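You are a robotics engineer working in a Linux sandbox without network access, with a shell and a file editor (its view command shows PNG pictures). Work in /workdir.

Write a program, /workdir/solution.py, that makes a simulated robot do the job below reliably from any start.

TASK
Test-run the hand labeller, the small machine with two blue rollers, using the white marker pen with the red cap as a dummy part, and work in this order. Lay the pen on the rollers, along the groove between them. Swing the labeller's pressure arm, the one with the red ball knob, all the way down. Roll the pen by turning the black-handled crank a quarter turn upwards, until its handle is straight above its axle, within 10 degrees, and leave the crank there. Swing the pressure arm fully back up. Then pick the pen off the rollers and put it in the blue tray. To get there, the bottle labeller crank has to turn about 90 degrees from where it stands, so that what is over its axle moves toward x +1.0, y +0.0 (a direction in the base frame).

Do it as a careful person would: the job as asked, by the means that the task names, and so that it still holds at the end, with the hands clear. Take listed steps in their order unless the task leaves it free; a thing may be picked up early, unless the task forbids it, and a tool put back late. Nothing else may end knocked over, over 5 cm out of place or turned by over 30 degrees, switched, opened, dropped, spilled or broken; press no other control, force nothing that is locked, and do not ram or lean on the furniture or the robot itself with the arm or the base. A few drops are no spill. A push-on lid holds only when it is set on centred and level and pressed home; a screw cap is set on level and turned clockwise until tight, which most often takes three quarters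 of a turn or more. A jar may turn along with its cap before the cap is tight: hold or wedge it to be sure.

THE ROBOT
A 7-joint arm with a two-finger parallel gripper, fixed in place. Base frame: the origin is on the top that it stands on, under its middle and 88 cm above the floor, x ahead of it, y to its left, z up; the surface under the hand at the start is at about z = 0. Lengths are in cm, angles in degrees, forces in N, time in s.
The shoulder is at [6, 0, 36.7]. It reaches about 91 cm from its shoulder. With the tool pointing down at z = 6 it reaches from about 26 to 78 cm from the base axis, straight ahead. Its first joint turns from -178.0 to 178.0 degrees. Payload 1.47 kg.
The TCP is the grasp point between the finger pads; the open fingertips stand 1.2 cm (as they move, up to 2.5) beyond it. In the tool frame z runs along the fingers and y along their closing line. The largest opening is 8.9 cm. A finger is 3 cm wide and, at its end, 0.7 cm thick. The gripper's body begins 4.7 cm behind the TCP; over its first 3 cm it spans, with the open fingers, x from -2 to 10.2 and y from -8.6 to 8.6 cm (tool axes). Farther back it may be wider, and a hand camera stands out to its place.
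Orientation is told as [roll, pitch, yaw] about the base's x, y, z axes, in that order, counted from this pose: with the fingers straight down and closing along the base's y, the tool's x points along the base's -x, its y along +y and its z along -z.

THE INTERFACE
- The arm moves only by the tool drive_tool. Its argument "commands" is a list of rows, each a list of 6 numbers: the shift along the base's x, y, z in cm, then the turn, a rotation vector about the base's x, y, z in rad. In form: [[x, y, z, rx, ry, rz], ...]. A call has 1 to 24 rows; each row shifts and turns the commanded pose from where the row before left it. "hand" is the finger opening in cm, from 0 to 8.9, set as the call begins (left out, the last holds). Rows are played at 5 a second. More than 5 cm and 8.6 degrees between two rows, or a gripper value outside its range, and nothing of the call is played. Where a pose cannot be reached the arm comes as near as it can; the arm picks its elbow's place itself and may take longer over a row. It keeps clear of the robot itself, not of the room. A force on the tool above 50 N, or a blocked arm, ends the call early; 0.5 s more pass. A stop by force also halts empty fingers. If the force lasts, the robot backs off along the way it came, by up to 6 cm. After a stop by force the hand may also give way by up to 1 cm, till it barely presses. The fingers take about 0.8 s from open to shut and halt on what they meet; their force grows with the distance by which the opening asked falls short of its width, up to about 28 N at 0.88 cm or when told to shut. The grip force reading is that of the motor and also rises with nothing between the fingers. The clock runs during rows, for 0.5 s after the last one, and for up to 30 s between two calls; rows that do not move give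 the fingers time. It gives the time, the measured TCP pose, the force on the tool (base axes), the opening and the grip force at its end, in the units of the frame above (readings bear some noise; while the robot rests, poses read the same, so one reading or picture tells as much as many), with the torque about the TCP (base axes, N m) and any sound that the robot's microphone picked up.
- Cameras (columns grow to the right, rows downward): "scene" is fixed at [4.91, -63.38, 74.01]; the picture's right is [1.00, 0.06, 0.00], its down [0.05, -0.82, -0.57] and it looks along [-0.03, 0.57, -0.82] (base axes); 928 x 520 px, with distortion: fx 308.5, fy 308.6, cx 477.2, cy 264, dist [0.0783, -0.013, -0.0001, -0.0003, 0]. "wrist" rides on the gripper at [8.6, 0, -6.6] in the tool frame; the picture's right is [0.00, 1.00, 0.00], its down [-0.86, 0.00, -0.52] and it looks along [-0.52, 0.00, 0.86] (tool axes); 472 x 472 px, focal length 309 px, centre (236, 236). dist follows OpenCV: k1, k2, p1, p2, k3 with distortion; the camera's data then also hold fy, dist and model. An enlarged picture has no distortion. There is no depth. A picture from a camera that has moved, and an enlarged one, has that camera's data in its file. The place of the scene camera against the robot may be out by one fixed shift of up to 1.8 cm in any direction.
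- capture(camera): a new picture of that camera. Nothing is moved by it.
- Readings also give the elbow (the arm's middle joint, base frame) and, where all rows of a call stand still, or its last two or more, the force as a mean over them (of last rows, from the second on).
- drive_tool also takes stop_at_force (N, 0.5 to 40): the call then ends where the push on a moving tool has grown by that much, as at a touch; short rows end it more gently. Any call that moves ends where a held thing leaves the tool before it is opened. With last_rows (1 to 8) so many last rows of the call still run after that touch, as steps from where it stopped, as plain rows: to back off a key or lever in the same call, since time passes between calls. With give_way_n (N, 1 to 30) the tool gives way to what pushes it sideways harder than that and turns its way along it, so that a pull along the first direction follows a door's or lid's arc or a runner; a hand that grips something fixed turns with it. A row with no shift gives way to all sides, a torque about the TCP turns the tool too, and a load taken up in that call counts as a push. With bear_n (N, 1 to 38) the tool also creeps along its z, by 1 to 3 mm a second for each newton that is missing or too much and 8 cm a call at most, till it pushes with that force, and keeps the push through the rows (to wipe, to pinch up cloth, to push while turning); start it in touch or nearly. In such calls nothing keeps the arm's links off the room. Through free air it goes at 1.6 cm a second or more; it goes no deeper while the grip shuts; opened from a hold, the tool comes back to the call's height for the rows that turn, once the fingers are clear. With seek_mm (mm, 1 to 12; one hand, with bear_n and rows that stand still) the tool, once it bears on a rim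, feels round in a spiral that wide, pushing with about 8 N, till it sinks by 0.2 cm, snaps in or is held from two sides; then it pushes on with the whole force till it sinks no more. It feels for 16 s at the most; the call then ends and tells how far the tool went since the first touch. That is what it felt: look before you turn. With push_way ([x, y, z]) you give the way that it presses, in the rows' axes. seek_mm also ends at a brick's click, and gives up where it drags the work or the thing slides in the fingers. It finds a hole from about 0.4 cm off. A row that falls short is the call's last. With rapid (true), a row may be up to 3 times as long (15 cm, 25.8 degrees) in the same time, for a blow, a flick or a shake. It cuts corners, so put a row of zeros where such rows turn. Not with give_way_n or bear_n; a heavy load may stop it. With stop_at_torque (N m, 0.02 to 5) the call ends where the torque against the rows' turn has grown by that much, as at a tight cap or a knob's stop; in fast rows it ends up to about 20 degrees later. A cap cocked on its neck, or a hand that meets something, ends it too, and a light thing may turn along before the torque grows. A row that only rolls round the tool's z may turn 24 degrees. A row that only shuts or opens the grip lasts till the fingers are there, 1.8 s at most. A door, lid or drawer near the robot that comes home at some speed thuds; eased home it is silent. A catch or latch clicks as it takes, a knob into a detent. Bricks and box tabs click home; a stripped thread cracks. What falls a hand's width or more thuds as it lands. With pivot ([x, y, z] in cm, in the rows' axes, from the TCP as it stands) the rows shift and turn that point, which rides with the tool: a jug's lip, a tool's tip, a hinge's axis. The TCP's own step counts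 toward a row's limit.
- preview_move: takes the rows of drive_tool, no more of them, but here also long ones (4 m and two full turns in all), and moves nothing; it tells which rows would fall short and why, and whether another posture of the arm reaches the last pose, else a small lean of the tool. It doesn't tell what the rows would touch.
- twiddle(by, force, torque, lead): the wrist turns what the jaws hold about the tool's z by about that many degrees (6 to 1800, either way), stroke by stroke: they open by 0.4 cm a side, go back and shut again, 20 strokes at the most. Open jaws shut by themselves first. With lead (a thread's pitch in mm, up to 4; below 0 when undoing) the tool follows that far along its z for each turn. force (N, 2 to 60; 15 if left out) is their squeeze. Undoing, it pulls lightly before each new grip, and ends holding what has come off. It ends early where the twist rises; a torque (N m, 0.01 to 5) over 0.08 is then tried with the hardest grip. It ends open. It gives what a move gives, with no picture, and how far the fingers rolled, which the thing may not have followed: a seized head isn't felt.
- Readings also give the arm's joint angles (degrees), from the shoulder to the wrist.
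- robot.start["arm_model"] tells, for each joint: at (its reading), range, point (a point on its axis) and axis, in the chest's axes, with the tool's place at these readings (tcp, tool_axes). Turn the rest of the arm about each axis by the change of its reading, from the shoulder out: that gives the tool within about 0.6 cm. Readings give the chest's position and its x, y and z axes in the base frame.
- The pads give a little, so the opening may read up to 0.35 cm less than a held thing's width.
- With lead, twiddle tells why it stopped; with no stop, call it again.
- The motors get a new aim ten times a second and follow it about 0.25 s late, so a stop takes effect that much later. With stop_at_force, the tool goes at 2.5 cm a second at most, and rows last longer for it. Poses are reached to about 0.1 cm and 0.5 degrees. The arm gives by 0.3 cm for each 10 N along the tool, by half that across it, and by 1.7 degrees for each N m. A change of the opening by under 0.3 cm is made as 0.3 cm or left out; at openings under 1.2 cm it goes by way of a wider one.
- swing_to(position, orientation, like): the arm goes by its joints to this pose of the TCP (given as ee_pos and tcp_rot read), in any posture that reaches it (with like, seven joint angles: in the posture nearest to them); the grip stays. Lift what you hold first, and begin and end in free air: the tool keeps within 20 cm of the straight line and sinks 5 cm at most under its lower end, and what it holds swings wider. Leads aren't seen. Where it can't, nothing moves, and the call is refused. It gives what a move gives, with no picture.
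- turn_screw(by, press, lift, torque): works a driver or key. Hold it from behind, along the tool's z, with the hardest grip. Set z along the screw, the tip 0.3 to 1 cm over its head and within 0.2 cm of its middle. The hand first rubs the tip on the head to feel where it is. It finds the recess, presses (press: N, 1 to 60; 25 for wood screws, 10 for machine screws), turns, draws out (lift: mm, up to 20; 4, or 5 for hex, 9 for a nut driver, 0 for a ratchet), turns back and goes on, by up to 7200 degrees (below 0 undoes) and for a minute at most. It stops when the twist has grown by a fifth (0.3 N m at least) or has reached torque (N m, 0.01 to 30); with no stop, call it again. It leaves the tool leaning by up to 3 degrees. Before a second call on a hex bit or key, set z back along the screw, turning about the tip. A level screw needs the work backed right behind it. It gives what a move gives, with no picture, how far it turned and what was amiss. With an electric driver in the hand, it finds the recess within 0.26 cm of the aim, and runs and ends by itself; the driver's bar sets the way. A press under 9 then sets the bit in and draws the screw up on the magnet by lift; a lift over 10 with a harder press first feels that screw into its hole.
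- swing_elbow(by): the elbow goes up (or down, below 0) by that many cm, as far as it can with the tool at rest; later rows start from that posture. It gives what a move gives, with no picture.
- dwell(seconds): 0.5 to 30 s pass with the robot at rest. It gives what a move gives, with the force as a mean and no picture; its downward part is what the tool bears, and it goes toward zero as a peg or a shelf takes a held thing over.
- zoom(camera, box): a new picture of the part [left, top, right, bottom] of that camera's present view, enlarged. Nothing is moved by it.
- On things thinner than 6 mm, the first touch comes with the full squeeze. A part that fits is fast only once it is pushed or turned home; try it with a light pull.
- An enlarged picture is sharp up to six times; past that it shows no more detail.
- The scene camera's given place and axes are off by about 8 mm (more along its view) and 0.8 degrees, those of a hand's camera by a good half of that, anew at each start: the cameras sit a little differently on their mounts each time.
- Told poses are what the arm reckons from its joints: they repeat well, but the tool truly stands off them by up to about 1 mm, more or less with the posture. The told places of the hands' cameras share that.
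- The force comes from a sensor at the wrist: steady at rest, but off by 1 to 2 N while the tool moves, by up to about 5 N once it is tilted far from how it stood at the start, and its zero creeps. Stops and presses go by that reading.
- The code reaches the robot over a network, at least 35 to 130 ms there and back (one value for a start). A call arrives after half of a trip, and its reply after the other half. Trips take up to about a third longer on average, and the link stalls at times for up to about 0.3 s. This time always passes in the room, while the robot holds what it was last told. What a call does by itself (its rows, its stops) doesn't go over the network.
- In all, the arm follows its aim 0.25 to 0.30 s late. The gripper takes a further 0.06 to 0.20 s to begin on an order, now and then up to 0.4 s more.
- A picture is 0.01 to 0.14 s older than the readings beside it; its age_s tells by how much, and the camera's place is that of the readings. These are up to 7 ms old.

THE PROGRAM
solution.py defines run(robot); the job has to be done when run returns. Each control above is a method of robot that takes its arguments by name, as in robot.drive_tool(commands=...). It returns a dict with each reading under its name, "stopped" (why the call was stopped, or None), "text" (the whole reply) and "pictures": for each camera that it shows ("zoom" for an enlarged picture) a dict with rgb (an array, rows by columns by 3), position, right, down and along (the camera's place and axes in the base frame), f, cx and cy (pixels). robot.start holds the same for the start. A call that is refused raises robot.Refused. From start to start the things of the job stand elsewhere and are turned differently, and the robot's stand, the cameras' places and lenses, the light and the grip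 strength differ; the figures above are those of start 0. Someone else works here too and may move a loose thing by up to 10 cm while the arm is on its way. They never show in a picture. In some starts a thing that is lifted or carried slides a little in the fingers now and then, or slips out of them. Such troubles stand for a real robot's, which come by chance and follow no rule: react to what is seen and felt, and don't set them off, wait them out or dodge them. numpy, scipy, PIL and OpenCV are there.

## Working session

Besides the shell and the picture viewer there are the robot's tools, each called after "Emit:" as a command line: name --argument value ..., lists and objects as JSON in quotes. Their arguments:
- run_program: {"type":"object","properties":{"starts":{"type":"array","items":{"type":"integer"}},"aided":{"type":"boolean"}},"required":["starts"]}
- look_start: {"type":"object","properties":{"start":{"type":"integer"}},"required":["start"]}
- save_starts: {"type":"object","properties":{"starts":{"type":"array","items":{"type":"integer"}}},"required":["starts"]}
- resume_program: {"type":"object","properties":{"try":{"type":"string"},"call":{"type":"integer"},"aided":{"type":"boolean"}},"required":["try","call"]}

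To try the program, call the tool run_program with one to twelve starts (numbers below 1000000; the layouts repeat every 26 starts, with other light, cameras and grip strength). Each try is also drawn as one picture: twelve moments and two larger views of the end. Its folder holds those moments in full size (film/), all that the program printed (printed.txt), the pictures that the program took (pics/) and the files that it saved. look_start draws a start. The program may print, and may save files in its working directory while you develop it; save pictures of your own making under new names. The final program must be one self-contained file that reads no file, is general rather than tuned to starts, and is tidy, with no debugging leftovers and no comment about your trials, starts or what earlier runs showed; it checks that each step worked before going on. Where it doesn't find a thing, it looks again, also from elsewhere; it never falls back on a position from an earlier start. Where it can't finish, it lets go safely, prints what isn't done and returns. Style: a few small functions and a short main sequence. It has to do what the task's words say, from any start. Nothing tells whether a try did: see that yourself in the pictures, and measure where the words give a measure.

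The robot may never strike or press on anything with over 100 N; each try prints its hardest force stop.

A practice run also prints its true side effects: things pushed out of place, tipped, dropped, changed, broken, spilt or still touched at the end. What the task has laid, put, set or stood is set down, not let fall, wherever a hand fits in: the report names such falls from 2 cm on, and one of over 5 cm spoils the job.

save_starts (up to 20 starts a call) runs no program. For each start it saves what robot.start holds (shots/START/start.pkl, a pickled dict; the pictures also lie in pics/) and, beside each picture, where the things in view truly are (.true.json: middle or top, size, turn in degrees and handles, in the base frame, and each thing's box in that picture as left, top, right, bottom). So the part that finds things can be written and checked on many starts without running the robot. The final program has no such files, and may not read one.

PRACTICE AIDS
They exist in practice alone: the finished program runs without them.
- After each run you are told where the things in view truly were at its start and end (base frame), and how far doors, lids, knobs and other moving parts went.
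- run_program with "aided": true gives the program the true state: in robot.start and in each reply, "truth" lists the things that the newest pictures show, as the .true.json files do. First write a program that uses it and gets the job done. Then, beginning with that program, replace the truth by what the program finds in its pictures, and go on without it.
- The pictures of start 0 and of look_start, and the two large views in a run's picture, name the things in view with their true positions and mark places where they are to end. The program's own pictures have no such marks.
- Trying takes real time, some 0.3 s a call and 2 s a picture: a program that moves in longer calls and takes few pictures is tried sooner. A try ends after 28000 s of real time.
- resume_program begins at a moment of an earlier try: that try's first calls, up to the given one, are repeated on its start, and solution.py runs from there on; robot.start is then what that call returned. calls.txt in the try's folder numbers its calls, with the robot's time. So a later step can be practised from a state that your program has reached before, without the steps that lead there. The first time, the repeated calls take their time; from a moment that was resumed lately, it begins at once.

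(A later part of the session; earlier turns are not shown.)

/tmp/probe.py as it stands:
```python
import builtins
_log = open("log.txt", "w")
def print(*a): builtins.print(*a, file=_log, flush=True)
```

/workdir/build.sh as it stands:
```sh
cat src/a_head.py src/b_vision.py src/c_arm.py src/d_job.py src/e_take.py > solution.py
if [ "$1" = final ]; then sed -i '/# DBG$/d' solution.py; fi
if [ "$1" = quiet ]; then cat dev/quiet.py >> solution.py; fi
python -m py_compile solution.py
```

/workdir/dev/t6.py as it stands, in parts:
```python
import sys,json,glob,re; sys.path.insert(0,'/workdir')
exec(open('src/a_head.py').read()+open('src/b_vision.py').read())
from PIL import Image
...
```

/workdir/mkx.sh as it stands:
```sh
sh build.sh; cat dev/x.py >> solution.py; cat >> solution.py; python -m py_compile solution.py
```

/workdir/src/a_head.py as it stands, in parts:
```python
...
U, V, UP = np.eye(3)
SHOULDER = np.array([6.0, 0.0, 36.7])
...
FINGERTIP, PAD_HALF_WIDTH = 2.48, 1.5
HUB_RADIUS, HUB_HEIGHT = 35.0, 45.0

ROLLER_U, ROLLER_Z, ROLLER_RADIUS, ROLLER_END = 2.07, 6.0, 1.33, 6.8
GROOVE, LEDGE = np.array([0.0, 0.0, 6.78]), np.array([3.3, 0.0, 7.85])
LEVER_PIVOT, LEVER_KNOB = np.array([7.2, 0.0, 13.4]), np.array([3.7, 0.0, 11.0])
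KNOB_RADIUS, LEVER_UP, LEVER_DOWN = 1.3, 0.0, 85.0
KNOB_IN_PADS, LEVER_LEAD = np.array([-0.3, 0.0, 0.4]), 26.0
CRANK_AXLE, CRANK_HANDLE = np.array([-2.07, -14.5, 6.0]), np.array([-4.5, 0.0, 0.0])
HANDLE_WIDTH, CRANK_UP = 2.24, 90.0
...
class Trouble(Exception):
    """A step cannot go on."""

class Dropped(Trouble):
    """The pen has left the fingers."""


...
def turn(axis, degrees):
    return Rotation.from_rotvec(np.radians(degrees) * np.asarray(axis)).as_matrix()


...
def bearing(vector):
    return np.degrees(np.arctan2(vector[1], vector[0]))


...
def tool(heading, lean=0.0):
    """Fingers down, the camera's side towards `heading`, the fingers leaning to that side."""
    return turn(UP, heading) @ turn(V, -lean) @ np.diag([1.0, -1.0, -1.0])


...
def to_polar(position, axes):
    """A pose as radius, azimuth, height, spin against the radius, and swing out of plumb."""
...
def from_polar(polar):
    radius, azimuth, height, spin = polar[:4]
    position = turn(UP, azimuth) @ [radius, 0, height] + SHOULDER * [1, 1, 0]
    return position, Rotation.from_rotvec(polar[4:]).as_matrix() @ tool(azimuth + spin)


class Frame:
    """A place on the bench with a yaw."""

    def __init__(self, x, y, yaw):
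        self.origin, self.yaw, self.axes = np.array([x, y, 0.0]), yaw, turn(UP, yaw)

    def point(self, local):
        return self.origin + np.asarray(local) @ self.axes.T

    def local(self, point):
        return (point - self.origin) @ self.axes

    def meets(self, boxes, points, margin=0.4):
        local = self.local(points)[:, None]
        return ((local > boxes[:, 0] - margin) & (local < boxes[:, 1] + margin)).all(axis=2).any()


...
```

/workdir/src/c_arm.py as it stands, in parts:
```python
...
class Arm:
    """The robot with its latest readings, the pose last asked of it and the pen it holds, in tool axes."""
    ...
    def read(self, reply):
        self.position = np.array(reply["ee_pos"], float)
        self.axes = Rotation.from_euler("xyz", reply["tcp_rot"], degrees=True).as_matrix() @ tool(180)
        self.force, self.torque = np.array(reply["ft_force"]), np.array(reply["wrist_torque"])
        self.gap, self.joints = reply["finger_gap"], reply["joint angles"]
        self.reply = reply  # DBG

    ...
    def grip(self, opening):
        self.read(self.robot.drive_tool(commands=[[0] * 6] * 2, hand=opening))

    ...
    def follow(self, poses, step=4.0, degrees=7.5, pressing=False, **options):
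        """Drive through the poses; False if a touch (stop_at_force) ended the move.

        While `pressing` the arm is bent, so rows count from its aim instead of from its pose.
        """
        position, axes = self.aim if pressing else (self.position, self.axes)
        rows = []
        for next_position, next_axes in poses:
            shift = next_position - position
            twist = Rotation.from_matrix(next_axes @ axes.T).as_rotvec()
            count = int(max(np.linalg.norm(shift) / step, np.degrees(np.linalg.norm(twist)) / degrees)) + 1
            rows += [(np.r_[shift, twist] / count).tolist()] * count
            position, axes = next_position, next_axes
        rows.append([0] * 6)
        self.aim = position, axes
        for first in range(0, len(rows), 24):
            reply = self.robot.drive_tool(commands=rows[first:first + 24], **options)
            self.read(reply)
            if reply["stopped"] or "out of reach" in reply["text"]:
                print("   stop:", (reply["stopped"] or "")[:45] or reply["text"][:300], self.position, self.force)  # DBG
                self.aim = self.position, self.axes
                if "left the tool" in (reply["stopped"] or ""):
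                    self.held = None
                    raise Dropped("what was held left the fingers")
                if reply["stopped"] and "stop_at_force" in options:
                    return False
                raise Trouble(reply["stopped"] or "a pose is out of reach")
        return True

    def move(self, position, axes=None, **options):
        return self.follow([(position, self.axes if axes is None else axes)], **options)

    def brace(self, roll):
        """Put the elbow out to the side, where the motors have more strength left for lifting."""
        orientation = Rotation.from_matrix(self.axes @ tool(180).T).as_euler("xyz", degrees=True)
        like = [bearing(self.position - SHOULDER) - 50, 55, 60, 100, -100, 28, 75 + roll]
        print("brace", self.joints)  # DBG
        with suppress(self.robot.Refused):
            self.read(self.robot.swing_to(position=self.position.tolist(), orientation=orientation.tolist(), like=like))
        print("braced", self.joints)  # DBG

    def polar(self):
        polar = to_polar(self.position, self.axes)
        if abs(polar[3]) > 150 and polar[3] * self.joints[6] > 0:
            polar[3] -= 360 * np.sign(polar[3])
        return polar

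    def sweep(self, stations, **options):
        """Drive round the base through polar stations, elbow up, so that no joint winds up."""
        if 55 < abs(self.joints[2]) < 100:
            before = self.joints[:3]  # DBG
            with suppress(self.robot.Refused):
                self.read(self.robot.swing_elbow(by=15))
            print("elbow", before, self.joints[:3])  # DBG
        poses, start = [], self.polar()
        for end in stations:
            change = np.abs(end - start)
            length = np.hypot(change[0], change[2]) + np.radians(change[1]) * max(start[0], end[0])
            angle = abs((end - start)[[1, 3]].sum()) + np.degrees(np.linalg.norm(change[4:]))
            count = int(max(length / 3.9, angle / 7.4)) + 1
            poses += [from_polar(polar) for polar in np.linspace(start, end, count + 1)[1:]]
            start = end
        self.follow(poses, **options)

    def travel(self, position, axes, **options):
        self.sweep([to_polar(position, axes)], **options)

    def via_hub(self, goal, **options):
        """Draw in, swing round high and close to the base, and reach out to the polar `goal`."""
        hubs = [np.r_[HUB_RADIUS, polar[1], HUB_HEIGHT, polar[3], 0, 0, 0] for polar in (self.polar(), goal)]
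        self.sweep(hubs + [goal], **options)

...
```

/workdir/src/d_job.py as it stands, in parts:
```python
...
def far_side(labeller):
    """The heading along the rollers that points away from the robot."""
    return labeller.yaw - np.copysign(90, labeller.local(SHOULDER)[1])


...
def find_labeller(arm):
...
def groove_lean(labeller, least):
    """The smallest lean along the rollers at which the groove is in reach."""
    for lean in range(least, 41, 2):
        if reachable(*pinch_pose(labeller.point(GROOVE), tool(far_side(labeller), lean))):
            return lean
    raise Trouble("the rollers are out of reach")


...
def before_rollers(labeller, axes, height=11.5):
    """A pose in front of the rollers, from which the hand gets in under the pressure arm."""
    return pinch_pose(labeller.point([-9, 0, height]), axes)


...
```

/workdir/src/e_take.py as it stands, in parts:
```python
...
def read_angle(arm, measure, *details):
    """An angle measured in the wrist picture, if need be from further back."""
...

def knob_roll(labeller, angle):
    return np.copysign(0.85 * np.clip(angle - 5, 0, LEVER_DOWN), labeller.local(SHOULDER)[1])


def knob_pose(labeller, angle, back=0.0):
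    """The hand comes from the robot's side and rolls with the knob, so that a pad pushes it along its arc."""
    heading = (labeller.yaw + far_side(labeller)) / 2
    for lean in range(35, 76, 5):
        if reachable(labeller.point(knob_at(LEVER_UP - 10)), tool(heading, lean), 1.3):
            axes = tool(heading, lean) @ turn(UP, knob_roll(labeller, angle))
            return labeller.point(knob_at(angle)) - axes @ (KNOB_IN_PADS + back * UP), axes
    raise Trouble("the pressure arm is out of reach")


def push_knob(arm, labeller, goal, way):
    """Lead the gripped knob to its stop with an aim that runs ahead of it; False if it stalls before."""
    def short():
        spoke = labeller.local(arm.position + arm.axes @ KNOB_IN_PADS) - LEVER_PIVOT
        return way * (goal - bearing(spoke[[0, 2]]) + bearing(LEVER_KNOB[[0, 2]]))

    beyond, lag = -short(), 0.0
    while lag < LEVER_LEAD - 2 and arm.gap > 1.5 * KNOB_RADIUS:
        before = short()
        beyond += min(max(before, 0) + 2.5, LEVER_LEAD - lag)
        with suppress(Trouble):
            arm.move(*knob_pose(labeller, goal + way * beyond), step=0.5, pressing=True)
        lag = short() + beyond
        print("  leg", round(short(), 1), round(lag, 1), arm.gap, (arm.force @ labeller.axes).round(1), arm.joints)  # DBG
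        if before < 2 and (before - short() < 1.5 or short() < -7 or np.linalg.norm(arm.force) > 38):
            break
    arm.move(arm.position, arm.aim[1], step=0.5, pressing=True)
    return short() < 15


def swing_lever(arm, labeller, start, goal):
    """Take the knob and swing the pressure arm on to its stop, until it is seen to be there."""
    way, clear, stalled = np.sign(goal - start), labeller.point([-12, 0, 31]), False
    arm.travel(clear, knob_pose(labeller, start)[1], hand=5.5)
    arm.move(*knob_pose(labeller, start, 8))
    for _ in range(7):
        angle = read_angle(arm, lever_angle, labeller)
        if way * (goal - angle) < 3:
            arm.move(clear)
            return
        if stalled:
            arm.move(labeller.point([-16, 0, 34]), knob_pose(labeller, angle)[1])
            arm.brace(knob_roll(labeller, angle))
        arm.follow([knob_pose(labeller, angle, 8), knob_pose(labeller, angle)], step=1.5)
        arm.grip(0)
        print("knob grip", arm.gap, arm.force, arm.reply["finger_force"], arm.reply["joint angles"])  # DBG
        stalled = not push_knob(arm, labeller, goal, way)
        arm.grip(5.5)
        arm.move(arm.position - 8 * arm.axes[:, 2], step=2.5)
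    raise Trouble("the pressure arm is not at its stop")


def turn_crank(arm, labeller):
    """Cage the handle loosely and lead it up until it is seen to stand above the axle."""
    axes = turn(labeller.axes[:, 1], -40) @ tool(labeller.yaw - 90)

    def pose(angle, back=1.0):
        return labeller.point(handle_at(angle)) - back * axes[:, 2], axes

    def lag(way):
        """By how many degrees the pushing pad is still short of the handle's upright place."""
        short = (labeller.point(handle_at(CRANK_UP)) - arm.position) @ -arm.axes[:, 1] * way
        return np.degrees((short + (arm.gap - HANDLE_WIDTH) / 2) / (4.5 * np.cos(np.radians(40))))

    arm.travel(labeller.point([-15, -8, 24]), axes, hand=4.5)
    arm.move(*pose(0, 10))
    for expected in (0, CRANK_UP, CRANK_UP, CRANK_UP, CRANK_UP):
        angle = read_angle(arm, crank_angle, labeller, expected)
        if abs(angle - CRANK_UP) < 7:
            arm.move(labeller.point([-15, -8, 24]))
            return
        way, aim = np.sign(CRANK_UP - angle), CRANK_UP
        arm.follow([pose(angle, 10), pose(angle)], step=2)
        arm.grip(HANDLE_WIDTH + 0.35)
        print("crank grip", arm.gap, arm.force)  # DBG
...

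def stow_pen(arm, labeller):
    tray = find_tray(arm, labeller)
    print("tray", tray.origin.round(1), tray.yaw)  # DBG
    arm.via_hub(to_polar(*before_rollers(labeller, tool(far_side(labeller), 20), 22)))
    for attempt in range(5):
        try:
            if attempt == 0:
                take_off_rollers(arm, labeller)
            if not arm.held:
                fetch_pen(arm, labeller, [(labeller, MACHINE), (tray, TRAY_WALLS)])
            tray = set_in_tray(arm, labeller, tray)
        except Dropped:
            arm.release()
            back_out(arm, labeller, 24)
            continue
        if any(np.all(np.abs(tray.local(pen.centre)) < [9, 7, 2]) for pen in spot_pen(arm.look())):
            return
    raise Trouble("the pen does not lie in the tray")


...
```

```bash
cd /workdir && python - <<'E'
from dev.sub import sub
s = open('src/c_arm.py').read()
a, b = s.index('    def brace(self'), s.index('    def polar(self)')
s = s[:a] + '''    def swing(self, position, axes, posture=ELBOW_UP):
        """Go to a place in free air, and there turn the tool and take a known posture by the joints."""
        with suppress(OutOfReach):
            self.move(position)
        _, azimuth, _, spin = to_polar(position, axes)[:4]
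        like = posture + [azimuth, 0, 0, 0, 0, 0, -spin]
        orientation = Rotation.from_matrix(axes @ tool(180).T).as_euler("xyz", degrees=True)
        before = self.joints  # DBG
        self.read(self.robot.swing_to(position=position.tolist(), orientation=orientation.tolist(), like=like.tolist()))
        print("swing", before, self.joints, self.reply["stopped"])  # DBG

''' + s[b:]
a, b = s.index('    def sweep(self'), s.index('    def travel(self')
s = s[:a] + '''    def sweep(self, stations, **options):
        """Drive round the base through polar stations, elbow up; unwind the joints if one runs out."""
        if 55 < abs(self.joints[2]) < 100:
            before = self.joints[:3]  # DBG
            with suppress(self.robot.Refused):
                self.read(self.robot.swing_elbow(by=15))
            print("elbow", before, self.joints[:3])  # DBG
        try:
            self.follow(polar_path([self.polar(), *stations]), **options)
        except OutOfReach:
            print("unwind", self.joints)  # DBG
            self.swing(*from_polar(np.r_[48, self.polar()[1], 38, 0, 0, 0, 0]))
            self.follow(polar_path([self.polar(), *stations]), **options)

''' + s[b:]
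open('src/c_arm.py', 'w').write(s)
sub('src/c_arm.py', ('''                raise Trouble(reply["stopped"] or "a pose is out of reach")''', '''                raise Trouble(reply["stopped"]) if reply["stopped"] else OutOfReach("a pose is out of reach")'''))
sub('src/a_head.py', ('''class Dropped(Trouble):''', '''class OutOfReach(Trouble):
    """The arm fell short of a pose."""


class Dropped(Trouble):'''),
('''HUB_RADIUS, HUB_HEIGHT = 35.0, 45.0
''', '''HUB_RADIUS, HUB_HEIGHT = 35.0, 45.0
# Joint angles for a tool that faces outward. With the elbow out, the motors have more strength left for lifting.
ELBOW_UP, ELBOW_OUT = np.array([[0, 20, 0, 105, 0, 45, 0], [-50, 55, 60, 100, -100, 28, 70]], float)
'''),
('''class Frame:''', '''def polar_path(stations):
    """Poses a row apart that lead from the first polar station through the others."""
    poses = []
    for start, end in zip(stations, stations[1:]):
        change = np.abs(end - start)
        length = np.hypot(change[0], change[2]) + np.radians(change[1]) * max(start[0], end[0])
        angle = abs((end - start)[[1, 3]].sum()) + np.degrees(np.linalg.norm(change[4:]))
        count = int(max(length / 3.9, angle / 7.4)) + 1
        poses += [from_polar(polar) for polar in np.linspace(start, end, count + 1)[1:]]
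    return poses


class Frame:'''),
('''KNOB_IN_PADS, LEVER_LEAD = np.array([-0.3, 0.0, 0.4]), 26.0
''', '''KNOB_IN_PADS, LEVER_LEAD = np.array([-0.45, 0.0, 0.4]), 26.0
FREE_AIR = np.array([-16.0, 0.0, 34.0])
'''))
s = open('src/e_take.py').read()
a, b = s.index('def knob_roll'), s.index('def knob_pose')
s = s[:a] + s[b:]
a, b = s.index('def swing_lever'), s.index('def turn_crank')
s = s[:a] + '''def swing_lever(arm, labeller, start, goal):
    """Take the knob and swing the pressure arm on to its stop, until it is seen to be there."""
    way, angle = np.sign(goal - start), start
    for _ in range(7):
        if way * (goal - angle) > 20:
            arm.swing(labeller.point(FREE_AIR), knob_pose(labeller, angle)[1], ELBOW_OUT)
            arm.move(*knob_pose(labeller, angle, 8), hand=5.5)
        angle = read_angle(arm, lever_angle, labeller)
        if way * (goal - angle) < 2.5:
            return
        arm.follow([knob_pose(labeller, angle, 8), knob_pose(labeller, angle)], step=1.5)
        arm.grip(0)
        print("knob grip", arm.gap, arm.force, arm.reply["finger_force"], arm.reply["joint angles"])  # DBG
        angle = push_knob(arm, labeller, goal, way)
        arm.grip(5.5)
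        arm.move(arm.position - 8 * arm.axes[:, 2], step=2.5)
    raise Trouble("the pressure arm is not at its stop")


''' + s[b:]
open('src/e_take.py', 'w').write(s)
sub('src/e_take.py', ('''    heading = (labeller.yaw + far_side(labeller)) / 2
''', '''    heading = (labeller.yaw + far_side(labeller)) / 2
    roll = np.copysign(np.interp(angle, [LEVER_UP, LEVER_DOWN], [11, 68]), labeller.local(SHOULDER)[1])
'''), ("turn(UP, knob_roll(labeller, angle))", "turn(UP, roll)"),
("with an aim that runs ahead of it; False if it stalls before.", "with an aim that runs ahead of it; the angle that the hand got to."),
("    return short() < 15\n", "    return goal - way * short()\n"),
("    arm.travel(labeller.point([-15, -8, 24]), axes, hand=4.5)\n    arm.move(*pose(0, 10))\n", "    arm.swing(labeller.point(FREE_AIR), axes)\n    arm.follow([(labeller.point([-15, -8, 24]), axes), pose(0, 10)], hand=4.5)\n"),
("def stow_pen(arm, labeller):\n", "def stow_pen(arm, labeller):\n    arm.swing(labeller.point(FREE_AIR), tool(bearing(labeller.origin - SHOULDER), 10))\n"))
E
cat > /tmp/lever.py <<E
def run(robot):
    a0 = Arm(robot); L0 = find_labeller(a0)
    a0.travel(*before_rollers(L0, tool(far_side(L0), groove_lean(L0, 10)), 24))
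    swing_lever(a0, L0, 0, 85)
    turn_crank(a0, L0)
    swing_lever(a0, L0, 85, 0)
    a0.swing(L0.point(FREE_AIR), tool(bearing(L0.origin - SHOULDER), 10))
    a0.via_hub(to_polar(*before_rollers(L0, tool(far_side(L0), 20), 22)))
    print('end', a0.joints)
E
cat /tmp/lever.py /tmp/probe.py | sh mkx.sh
```

```text
(no output)
```

Emit:
run_program --starts '[68,46,102,123]'

```text
start 68: the program ran to its end; ended at 126 s after 64 calls; force stops 0; side effects: none; picture: runs/072_start68/film.png
truly, at the start (base frame, cm): marker pen middle [63.4, 15.4, 0.9], turned 27.0 degrees; bottle labeller rollers top [82.7, 2.1, 6.7], turned -135.0 degrees; bottle labeller pressure arm middle [87.8, -3.0, 20.6], turned to -0.0 degrees (shut 0.0, open 85.0); bottle labeller crank middle [77.9, 1.6, 6.0], turned to 90.0 degrees (shut 0.0, open 360.0); catch tray middle [28.4, 12.9, 2.5], turned 166.0 degrees; thickness gauge plunger middle [40.5, -39.1, 24.4], slid to 4.99 (shut 0.0, open 5.0); syrup filler lever middle [60.1, -35.9, 26.6], turned to -0.0 degrees (shut 0.0, open 60.0); thickness gauge data key middle [39.1, -37.6, 15.3], slid to -0.0 (shut 0.0, open 0.3); sample tablet middle [33.4, -23.5, 0.8], turned -135.0 degrees; sample tablet middle [31.8, -21.9, 0.8], turned -135.0 degrees; sample tablet middle [30.3, -20.4, 0.8], turned -135.0 degrees; sample dish middle [31.8, -21.9, 0.7], turned -135.0 degrees; syrup filler stroke dial middle [73.2, -26.5, 9.0], turned to 90.0 degrees (shut 0.0, open 180.0)
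truly, at the end (base frame, cm): marker pen middle [63.4, 15.4, 0.9], turned 27.0 degrees; bottle labeller rollers top [82.7, 2.1, 6.7], turned -135.0 degrees; bottle labeller pressure arm middle [87.8, -3.0, 20.6], turned to 0.0 degrees (shut 0.0, open 85.0); bottle labeller crank middle [78.6, 1.0, 6.9], turned to 179.5 degrees (shut 0.0, open 360.0); catch tray middle [28.4, 12.9, 2.5], turned 166.0 degrees; bottle labeller idle roller middle [84.2, 0.7, 6.0], turned to 0.0 degrees (shut 0.0, open 360.0); vial crimper lever middle [95.7, 21.1, 30.0], turned to -0.0 degrees (shut 0.0, open 70.0); bottle cap middle [69.3, 29.7, 9.3], turned -106.0 degrees; desiccant canister middle [78.2, 27.3, 1.0], turned -29.0 degrees; pill bottle middle [69.3, 29.7, 4.9], turned -106.0 degrees; label roll middle [93.0, -8.1, 5.0], turned 99.0 degrees; vial crimper ram middle [101.5, 24.4, 16.6], slid to -0.0 (shut 0.0, open 4.5); desiccant canister middle [81.4, 30.5, 1.0], turned 153.0 degrees; pill bottle middle [57.3, 29.0, 4.9], turned -85.0 degrees; desiccant canister middle [84.4, 33.7, 1.0], turned -152.0 degrees; bottle cap middle [70.0, 41.7, 9.3], turned 110.0 degrees
truly, parts that move: bottle labeller pressure arm turns from 0 (shut) to 85 (open) degrees: -0 at the start, -0 to 85 on the way, 0 at the end; bottle labeller crank turns from 0 (shut) to 360 (open) degrees: 90 at the start, 90 to 179.5 on the way, 179.5 at the end; thickness gauge plunger slides from 0 (shut) to 50 (open) mm: 49.9 at the start, 49.9 to 49.9 on the way, 49.9 at the end; syrup filler lever turns from 0 (shut) to 60 (open) degrees: -0 at the start, -0 to -0 on the way, -0 at the end; thickness gauge data key slides from 0 (shut) to 3 (open) mm: -0 at the start, -0 to -0 on the way, -0 at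 the end; syrup filler stroke dial turns from 0 (shut) to 180 (open) degrees: 90 at the start, 90 to 90 on the way, 90 at the end; bottle labeller idle roller turns from 0 (shut) to 360 (open) degrees: 0 at the start, 0 to 0 on the way, 0 at the end; vial crimper lever turns from 0 (shut) to 70 (open) degrees: -0 at the start, -0 to -0 on the way, -0 at the end

start 46: the program ran to its end; ended at 113 s after 58 calls; force stops 0; side effects: none; picture: runs/072_start46/film.png
truly, at the start (base frame, cm): marker pen middle [33.5, -43.2, 0.9], turned -26.0 degrees; bottle labeller rollers top [57.0, -40.0, 6.7], turned -90.0 degrees; bottle labeller pressure arm middle [64.2, -40.0, 20.6], turned to -0.0 degrees (shut 0.0, open 85.0); bottle labeller crank middle [54.0, -43.8, 6.0], turned to 90.0 degrees (shut 0.0, open 360.0); catch tray middle [-1.2, -75.0, 2.5], turned -23.0 degrees; bottle cap middle [28.0, -30.0, 9.3], turned -61.0 degrees; bottle cap middle [20.0, -21.0, 9.3], turned 155.0 degrees; pill bottle middle [20.0, -39.0, 4.9], turned -40.0 degrees; pill bottle middle [28.0, -30.0, 4.9], turned -61.0 degrees; pill bottle middle [20.0, -21.0, 4.9], turned 155.0 degrees; desiccant canister middle [36.0, -25.4, 1.0], turned 16.0 degrees; desiccant canister middle [36.1, -20.9, 1.0], turned -162.0 degrees
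truly, at the end (base frame, cm): marker pen middle [33.5, -43.2, 0.9], turned -26.0 degrees; bottle labeller rollers top [57.0, -40.0, 6.7], turned -90.0 degrees; bottle labeller pressure arm middle [64.1, -40.0, 20.6], turned to 0.7 degrees (shut 0.0, open 85.0); bottle labeller crank middle [54.9, -43.8, 6.9], turned to 180.4 degrees (shut 0.0, open 360.0); catch tray middle [-1.2, -75.0, 2.5], turned -23.0 degrees; bottle labeller idle roller middle [59.1, -40.0, 6.0], turned to 0.0 degrees (shut 0.0, open 360.0); vial crimper lever middle [52.8, -17.4, 30.0], turned to -0.0 degrees (shut 0.0, open 70.0); bottle cap middle [28.0, -30.0, 9.3], turned -61.0 degrees; desiccant canister middle [36.0, -25.4, 1.0], turned 16.0 degrees; pill bottle middle [28.0, -30.0, 4.9], turned -61.0 degrees; vial crimper ram middle [54.5, -11.0, 16.6], slid to -0.0 (shut 0.0, open 4.5); label roll middle [71.5, -40.0, 5.0], turned 144.0 degrees; desiccant canister middle [36.1, -20.9, 1.0], turned -162.0 degrees; pill bottle middle [20.0, -39.0, 4.9], turned -40.0 degrees; desiccant canister middle [35.8, -16.5, 1.0], turned -107.0 degrees; bottle cap middle [20.0, -21.0, 9.3], turned 155.0 degrees
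truly, parts that move: bottle labeller pressure arm turns from 0 (shut) to 85 (open) degrees: -0 at the start, -0 to 85 on the way, 0.7 at the end; bottle labeller crank turns from 0 (shut) to 360 (open) degrees: 90 at the start, 90 to 180.4 on the way, 180.4 at the end; bottle labeller idle roller turns from 0 (shut) to 360 (open) degrees: 0 at the start, 0 to 0 on the way, 0 at the end; vial crimper ram slides from 0 (shut) to 45 (open) mm: -0 at the start, -0 to -0 on the way, -0 at the end; syrup filler stroke dial turns from 0 (shut) to 180 (open) degrees: 90 at the start, 90 to 90 on the way, 90 at the end; syrup filler lever turns from 0 (shut) to 60 (open) degrees: -0 at the start, -0 to -0 on the way, -0 at the end; vial crimper lever turns from 0 (shut) to 70 (open) degrees: -0 at the start, -0 to -0 on the way, -0 at the end

start 102: the program ran to its end; ended at 131 s after 72 calls; force stops 0; side effects: none; picture: runs/072_start102/film.png
truly, at the start (base frame, cm): marker pen middle [40.1, 56.5, 0.9], turned -172.0 degrees; bottle labeller rollers top [57.0, 60.0, 6.7], turned -90.0 degrees; bottle labeller pressure arm middle [64.2, 60.0, 20.6], turned to -0.0 degrees (shut 0.0, open 85.0); bottle labeller crank middle [54.0, 56.2, 6.0], turned to 90.0 degrees (shut 0.0, open 360.0); catch tray middle [4.7, 34.7, 2.5], turned 48.0 degrees
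truly, at the end (base frame, cm): marker pen middle [40.1, 56.5, 0.9], turned -172.0 degrees; bottle labeller rollers top [57.0, 60.0, 6.7], turned -90.0 degrees; bottle labeller pressure arm middle [64.2, 60.0, 20.6], turned to 0.0 degrees (shut 0.0, open 85.0); bottle labeller crank middle [54.9, 56.2, 6.9], turned to 181.7 degrees (shut 0.0, open 360.0); catch tray middle [4.7, 34.7, 2.5], turned 48.0 degrees; bottle labeller idle roller middle [59.1, 60.0, 6.0], turned to 0.0 degrees (shut 0.0, open 360.0); bottle cap middle [28.0, 70.0, 9.3], turned -61.0 degrees; desiccant canister middle [36.0, 74.6, 1.0], turned 16.0 degrees; pill bottle middle [28.0, 70.0, 4.9], turned -61.0 degrees; label roll middle [71.5, 60.0, 5.0], turned 144.0 degrees; desiccant canister middle [36.1, 79.1, 1.0], turned -162.0 degrees; pill bottle middle [20.0, 61.0, 4.9], turned -40.0 degrees; syrup filler stroke dial middle [70.5, 33.1, 9.0], turned to 90.0 degrees (shut 0.0, open 180.0)
truly, parts that move: bottle labeller pressure arm turns from 0 (shut) to 85 (open) degrees: -0 at the start, -0 to 85 on the way, 0 at the end; bottle labeller crank turns from 0 (shut) to 360 (open) degrees: 90 at the start, 90 to 181.7 on the way, 181.7 at the end; bottle labeller idle roller turns from 0 (shut) to 360 (open) degrees: 0 at the start, 0 to 0 on the way, 0 at the end; syrup filler stroke dial turns from 0 (shut) to 180 (open) degrees: 90 at the start, 90 to 90 on the way, 90 at the end; syrup filler lever turns from 0 (shut) to 60 (open) degrees: -0 at the start, -0 to -0 on the way, -0 at the end

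start 123: the program ran to its end; ended at 121 s after 59 calls; force stops 0; side effects: none; picture: runs/072_start123/film.png
truly, at the start (base frame, cm): marker pen middle [55.8, -4.1, 0.9], turned 111.0 degrees; bottle labeller rollers top [68.6, 12.0, 6.7], turned -45.0 degrees; bottle labeller pressure arm middle [73.7, 17.1, 20.6], turned to -0.0 degrees (shut 0.0, open 85.0); bottle labeller crank middle [69.1, 7.3, 6.0], turned to 90.0 degrees (shut 0.0, open 360.0); catch tray middle [45.5, -48.4, 2.5], turned -104.0 degrees; vial crimper lever middle [49.6, 25.0, 30.0], turned to -0.0 degrees (shut 0.0, open 70.0); vial crimper ram middle [46.3, 30.8, 16.6], slid to -0.0 (shut 0.0, open 4.5); bottle cap middle [41.0, -1.4, 9.3], turned -16.0 degrees; bottle cap middle [29.0, -0.7, 9.3], turned -160.0 degrees; desiccant canister middle [37.0, 13.7, 1.0], turned -62.0 degrees; desiccant canister middle [40.3, 10.8, 1.0], turned -117.0 degrees; pill bottle middle [41.0, -1.4, 4.9], turned -16.0 degrees; pill bottle middle [29.0, -0.7, 4.9], turned -160.0 degrees; uncrimped vial middle [22.7, 15.9, 3.2], turned -114.0 degrees; desiccant canister middle [43.5, 7.5, 1.0], turned 61.0 degrees; uncrimped vial middle [17.9, 11.4, 3.2], turned -121.0 degrees
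truly, at the end (base frame, cm): marker pen middle [55.8, -4.1, 0.9], turned 111.0 degrees; bottle labeller rollers top [68.6, 12.0, 6.7], turned -45.0 degrees; bottle labeller pressure arm middle [73.7, 17.1, 20.6], turned to 0.0 degrees (shut 0.0, open 85.0); bottle labeller crank middle [69.8, 7.9, 6.9], turned to 180.0 degrees (shut 0.0, open 360.0); catch tray middle [45.5, -48.4, 2.5], turned -104.0 degrees; bottle labeller idle roller middle [70.1, 13.5, 6.0], turned to 0.0 degrees (shut 0.0, open 360.0); vial crimper lever middle [49.6, 25.0, 30.0], turned to -0.0 degrees (shut 0.0, open 70.0); bottle cap middle [41.0, -1.4, 9.3], turned -16.0 degrees; pill bottle middle [41.0, -1.4, 4.9], turned -16.0 degrees; vial crimper ram middle [46.3, 30.8, 16.6], slid to -0.0 (shut 0.0, open 4.5); label roll middle [78.8, 22.3, 5.0], turned -171.0 degrees; desiccant canister middle [40.3, 10.8, 1.0], turned -117.0 degrees; pill bottle middle [41.7, -13.4, 4.9], turned 5.0 degrees; desiccant canister middle [37.0, 13.7, 1.0], turned -62.0 degrees; bottle cap middle [29.0, -0.7, 9.3], turned -160.0 degrees; syrup filler stroke dial middle [97.2, 2.6, 9.0], turned to 90.0 degrees (shut 0.0, open 180.0)
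truly, parts that move: bottle labeller pressure arm turns from 0 (shut) to 85 (open) degrees: -0 at the start, -0 to 85 on the way, 0 at the end; bottle labeller crank turns from 0 (shut) to 360 (open) degrees: 90 at the start, 90 to 180 on the way, 180 at the end; vial crimper lever turns from 0 (shut) to 70 (open) degrees: -0 at the start, -0 to -0 on the way, -0 at the end; vial crimper ram slides from 0 (shut) to 45 (open) mm: -0 at the start, -0 to -0 on the way, -0 at the end; bottle labeller idle roller turns from 0 (shut) to 360 (open) degrees: 0 at the start, 0 to 0 on the way, 0 at the end; syrup filler stroke dial turns from 0 (shut) to 180 (open) degrees: 90 at the start, 90 to 90 on the way, 90 at the end; syrup filler lever turns from 0 (shut) to 60 (open) degrees: -0 at the start, -0 to -0 on the way, -0 at the end
```

```bash
cd /workdir && for f in runs/072_*/log.txt; do echo $f; grep -v "^fit\|scores\|^view" $f | sed '/leg/s/\] \[.*/]/' | cut -c1-130; done
```

```text
runs/072_start102/log.txt
elbow [102.8, 62.9, -61.7] [84.2, 47.3, -29.0]
swing [34.3, 30.2, 27.7, 87.0, 2.4, 41.9, -35.5] [8.3, 37.2, 63.0, 104.6, -105.5, 34.9, 78.5] None
lever 0.0 0.77
knob grip 2.55 [-0.2 -0.2  0.2] 27.9 [18.9, 77.1, 54.7, 50.5, -89.6, 22.1, 29.3]
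  leg 64.9 6.0 2.6 [21.1 13.5  0.6]
  leg 48.1 9.2 2.6 [20.   9.9  8.2]
  leg 34.8 12.7 2.55 [15.5  2.8 18.3]
  leg 24.5 15.6 2.55 [ 8.4 -4.8 29.6]
  leg 12.4 14.0 2.55 [ 1.1 -9.5 30.3]
  leg -0.3 13.3 2.55 [-3.  -9.9 30.1]
  leg -0.4 15.7 2.55 [-2.  -9.3 34.4]
lever 85.5 0.75
swing [16.4, 30.5, 50.6, 103.8, -100.1, 27.3, 23.0] [86.1, 36.1, -23.5, 77.9, -28.4, 55.8, 172.1] None
crank -2.0 0.51
crank grip 2.55 [0.1 0.7 0. ]
crank lag 96 -0.1 2.6 [-2.8  0.5 -0.8]
crank 90.0 0.42
swing [106.8, 47.6, -56.9, 79.2, 2.4, 51.7, 155.5] [9.6, 36.1, 61.0, 104.4, -104.7, 33.6, 22.0] None
lever 85.5 0.77
knob grip 2.55 [ 0.5 -3.3  0.4] 27.9 [15.8, 62.2, 47.9, 83.6, -127.2, 26.3, 25.8]
  leg 72.5 13.2 2.55 [-20.7 -14.2 -16. ]
  leg 58.6 12.2 2.55 [-24.4 -15.2 -10.6]
  leg 42.9 10.3 2.52 [-25.  -13.4  -5.6]
  leg 25.7 8.8 2.52 [-24.3 -11.5  -0.2]
  leg 6.9 7.2 2.6 [-23.1  -9.7   3.9]
  leg -2.4 7.3 2.49 [-10.9  14.6  -0.8]
   stop: stopped in row 3: the held thing left the too [68.38 61.99 23.64] [-0.9 -1.1  0.4]
  leg -5.1 7.1 1.65 [-0.9 -1.1  0.4]
lever 7.5 0.82
knob grip 2.55 [-1.   1.1  0.3] 27.8 [16.3, 75.6, 57.5, 55.9, -96.0, 24.0, 29.9]
  leg 3.0 5.5 2.52 [-22.8 -12.1   6.6]
  leg -2.1 5.9 2.52 [-24.4 -10.7   8.4]
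  leg -3.9 6.6 2.69 [-23.4  -6.    7.4]
  leg -6.9 6.1 3.08 [-12.5   9.    5.4]
  leg -9.4 6.1 2.88 [-11.1  13.8   3. ]
lever 0.0 0.79
swing [6.0, 39.9, 66.9, 104.8, -106.7, 37.4, 76.8] [63.1, 39.3, -4.8, 62.0, 1.4, 68.8, 9.7] None
end [58.7, 46.1, -11.0, 69.8, 26.0, 51.3, -52.2]
runs/072_start123/log.txt
swing [-5.8, 2.8, 9.7, 113.3, -9.5, 57.7, 53.4] [-110.4, 25.8, 111.9, 136.7, -55.1, 26.2, 51.7] None
lever -1.0 0.83
knob grip 2.57 [ 0.8 -3.1  0.4] 28.0 [-15.9, 47.1, 44.4, 86.4, -70.7, 37.4, 71.4]
  leg 64.5 5.1 2.61 [ 23.  -10.7  -3.1]
  leg 46.4 7.9 2.57 [22.6 -9.5  5.4]
  leg 32.8 12.4 2.57 [18.2 -4.  20.1]
  leg 20.0 13.2 2.57 [ 5.2  1.4 30.3]
  leg 5.2 11.2 2.57 [-1.   2.1 28.9]
  leg -1.4 12.2 2.57 [-0.4  2.5 31.7]
  leg -2.2 14.0 2.51 [ 3.   0.4 34.6]
lever 85.0 0.64
swing [-42.8, -14.0, 45.3, 140.2, 26.0, 15.9, 50.0] [32.1, -6.9, -39.2, 131.0, 46.8, 37.8, 3.4] None
crank 1.0 0.52
crank grip 2.57 [0.1 0.2 0.1]
crank lag 94 0.9 2.61 [-2.6 -0.4 -1. ]
crank 91.0 0.37
swing [33.2, -7.0, -40.3, 131.0, 46.5, 37.7, 3.5] [-99.9, 41.4, 107.0, 134.9, -72.7, 40.0, 119.0] None
lever 85.0 0.66
knob grip 2.57 [-0.5  0.7 -0.9] 27.9 [-49.9, 47.7, 63.4, 116.6, -99.6, 35.3, 145.2]
  leg 67.7 8.5 2.57 [-27.6  12.9 -11.1]
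  leg 48.2 6.5 2.57 [-28.8  11.4  -3.8]
  leg 27.5 5.3 2.57 [-27.3   8.   -1.1]
  leg 6.2 4.7 2.51 [-25.3   5.4   1. ]
  leg -2.2 5.0 2.51 [-26.3   4.2   4. ]
  leg -3.2 6.5 2.51 [-36.2   5.8   7. ]
lever -0.5 0.81
swing [-98.3, 44.0, 106.7, 134.3, -73.7, 42.7, 62.1] [-8.9, 0.6, 9.2, 116.8, 2.0, 52.7, -11.5] None
end [-13.3, 18.1, 25.7, 114.0, -36.1, 43.5, 80.7]
runs/072_start46/log.txt
elbow [-117.9, 32.7, 69.6] [-83.5, 15.4, 33.7]
swing [-42.6, 6.0, -3.6, 109.7, -7.9, 57.3, 47.9] [-136.7, 66.3, 106.3, 129.9, -87.0, 61.1, 59.1] None
lever 0.0 0.66
knob grip 2.55 [-1.3 -2.3  0.3] 22.0 [-78.5, 70.4, 78.4, 84.4, -98.7, 59.3, 68.1]
  leg 62.9 4.2 2.84 [24.  -8.9 -0.1]
  leg 44.0 7.1 2.55 [22.4 -5.  10. ]
  leg 29.5 11.5 2.55 [15.3  0.5 23.6]
  leg 15.1 11.5 2.55 [ 6.8  1.1 26.3]
  leg 0.2 11.1 2.55 [ 4.8  0.5 25.5]
  leg -1.1 12.5 2.52 [ 5.9 -0.3 28. ]
lever 86.5 0.66
swing [-136.9, 66.2, 106.2, 130.0, -87.1, 60.8, 116.3] [-63.6, -0.3, 4.6, 124.5, 50.6, 45.2, -2.5] None
crank -1.0 0.54
crank grip 2.55 [ 0.3  0.  -0.4]
crank lag 96 0.2 2.64 [-2.8 -0.5 -1.3]
crank 90.0 0.48
swing [-59.3, 0.0, 0.3, 124.2, 50.7, 45.5, -2.7] [-154.3, 22.9, 105.2, 134.2, -47.5, 22.4, 97.7] None
lever 86.0 0.6
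knob grip 2.55 [ 2.1 -0.8  1. ] 22.0 [-79.0, 34.8, 36.7, 113.5, -85.5, 15.0, 139.7]
  leg 72.1 12.3 2.52 [-27.8  12.7 -11. ]
  leg 56.4 10.3 2.52 [-31.9  11.4  -3. ]
  leg 38.3 7.9 2.52 [-28.1   7.   -0.5]
  leg 18.6 6.2 2.52 [-25.9   4.1   1.9]
  leg -1.8 5.6 2.64 [-24.    1.4   4.4]
  leg -4.9 5.0 2.84 [-20.6  -4.1   1.9]
  leg -8.0 4.4 2.87 [-14.6  -9.5  -2.8]
lever 1.0 0.5
swing [-153.9, 23.4, 104.9, 134.0, -48.6, 22.8, 41.8] [-38.3, 4.4, -11.4, 112.4, 3.5, 53.6, -13.6] None
end [-41.9, 18.4, 3.0, 112.2, -26.1, 39.8, 69.8]
runs/072_start68/log.txt
elbow [58.3, 55.1, -58.5] [24.1, 37.6, -10.6]
swing [-22.6, 31.3, 39.9, 87.0, -9.3, 49.4, -29.8] [-45.1, 36.5, 68.5, 106.4, -85.8, 36.1, 59.8] None
lever 0.0 0.76
knob grip 2.64 [-1.1  1.7 -0.6] 21.4 [-30.2, 74.9, 58.8, 52.6, -76.8, 33.2, 15.9]
  leg 64.7 6.2 2.93 [21.3 14.  -2. ]
  leg 47.4 8.7 2.93 [18.4  6.3  8.4]
  leg 35.1 13.7 2.55 [13.5 -6.4 22. ]
  leg 23.4 14.3 2.55 [  6.8 -12.3  27.1]
  leg 10.2 12.8 2.55 [  2.8 -10.2  24.6]
  leg -1.3 14.0 2.52 [ 2.8 -8.  28.2]
  leg -1.8 16.1 2.52 [ 4.6 -6.6 31.6]
lever 85.0 0.85
swing [-43.7, 34.5, 65.8, 106.4, -83.5, 34.0, 2.2] [41.0, 30.0, -25.3, 87.7, -30.8, 51.4, 172.9] None
crank 0.0 0.48
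crank grip 2.55 [-0.1 -0.9 -0.3]
crank lag 95 0.2 2.64 [-2.3 -0.4 -1.1]
crank 89.0 0.44
swing [66.2, 44.9, -62.4, 88.7, 4.0, 46.9, 152.7] [-44.0, 34.6, 66.0, 106.5, -84.5, 33.8, 2.9] None
lever 85.0 0.82
knob grip 2.55 [-2.2 -0.2 -1. ] 21.8 [-34.4, 59.6, 48.8, 87.0, -103.3, 25.9, 3.5]
  leg 70.6 11.4 2.52 [-23.9 -15.6 -13.8]
  leg 54.3 9.6 2.52 [-24.9 -13.1  -8.4]
  leg 37.0 8.8 2.52 [-24.9 -10.9  -4. ]
  leg 18.7 7.7 2.52 [-24.5  -7.8  -0.3]
  leg 0.2 7.5 2.55 [-22.7  -3.7   4.3]
  leg -2.7 7.3 2.61 [-23.   -3.6   5.2]
  leg -5.0 7.5 2.84 [-21.2   1.8   4.1]
  leg -7.5 7.6 2.96 [-16.1  10.    1.9]
lever -0.5 0.77
swing [-44.9, 35.8, 67.6, 106.6, -85.3, 34.9, 59.7] [13.8, 32.4, -2.2, 73.1, -0.9, 64.4, 10.8] None
end [10.8, 41.8, -10.7, 76.5, 26.5, 50.0, -56.1]
```

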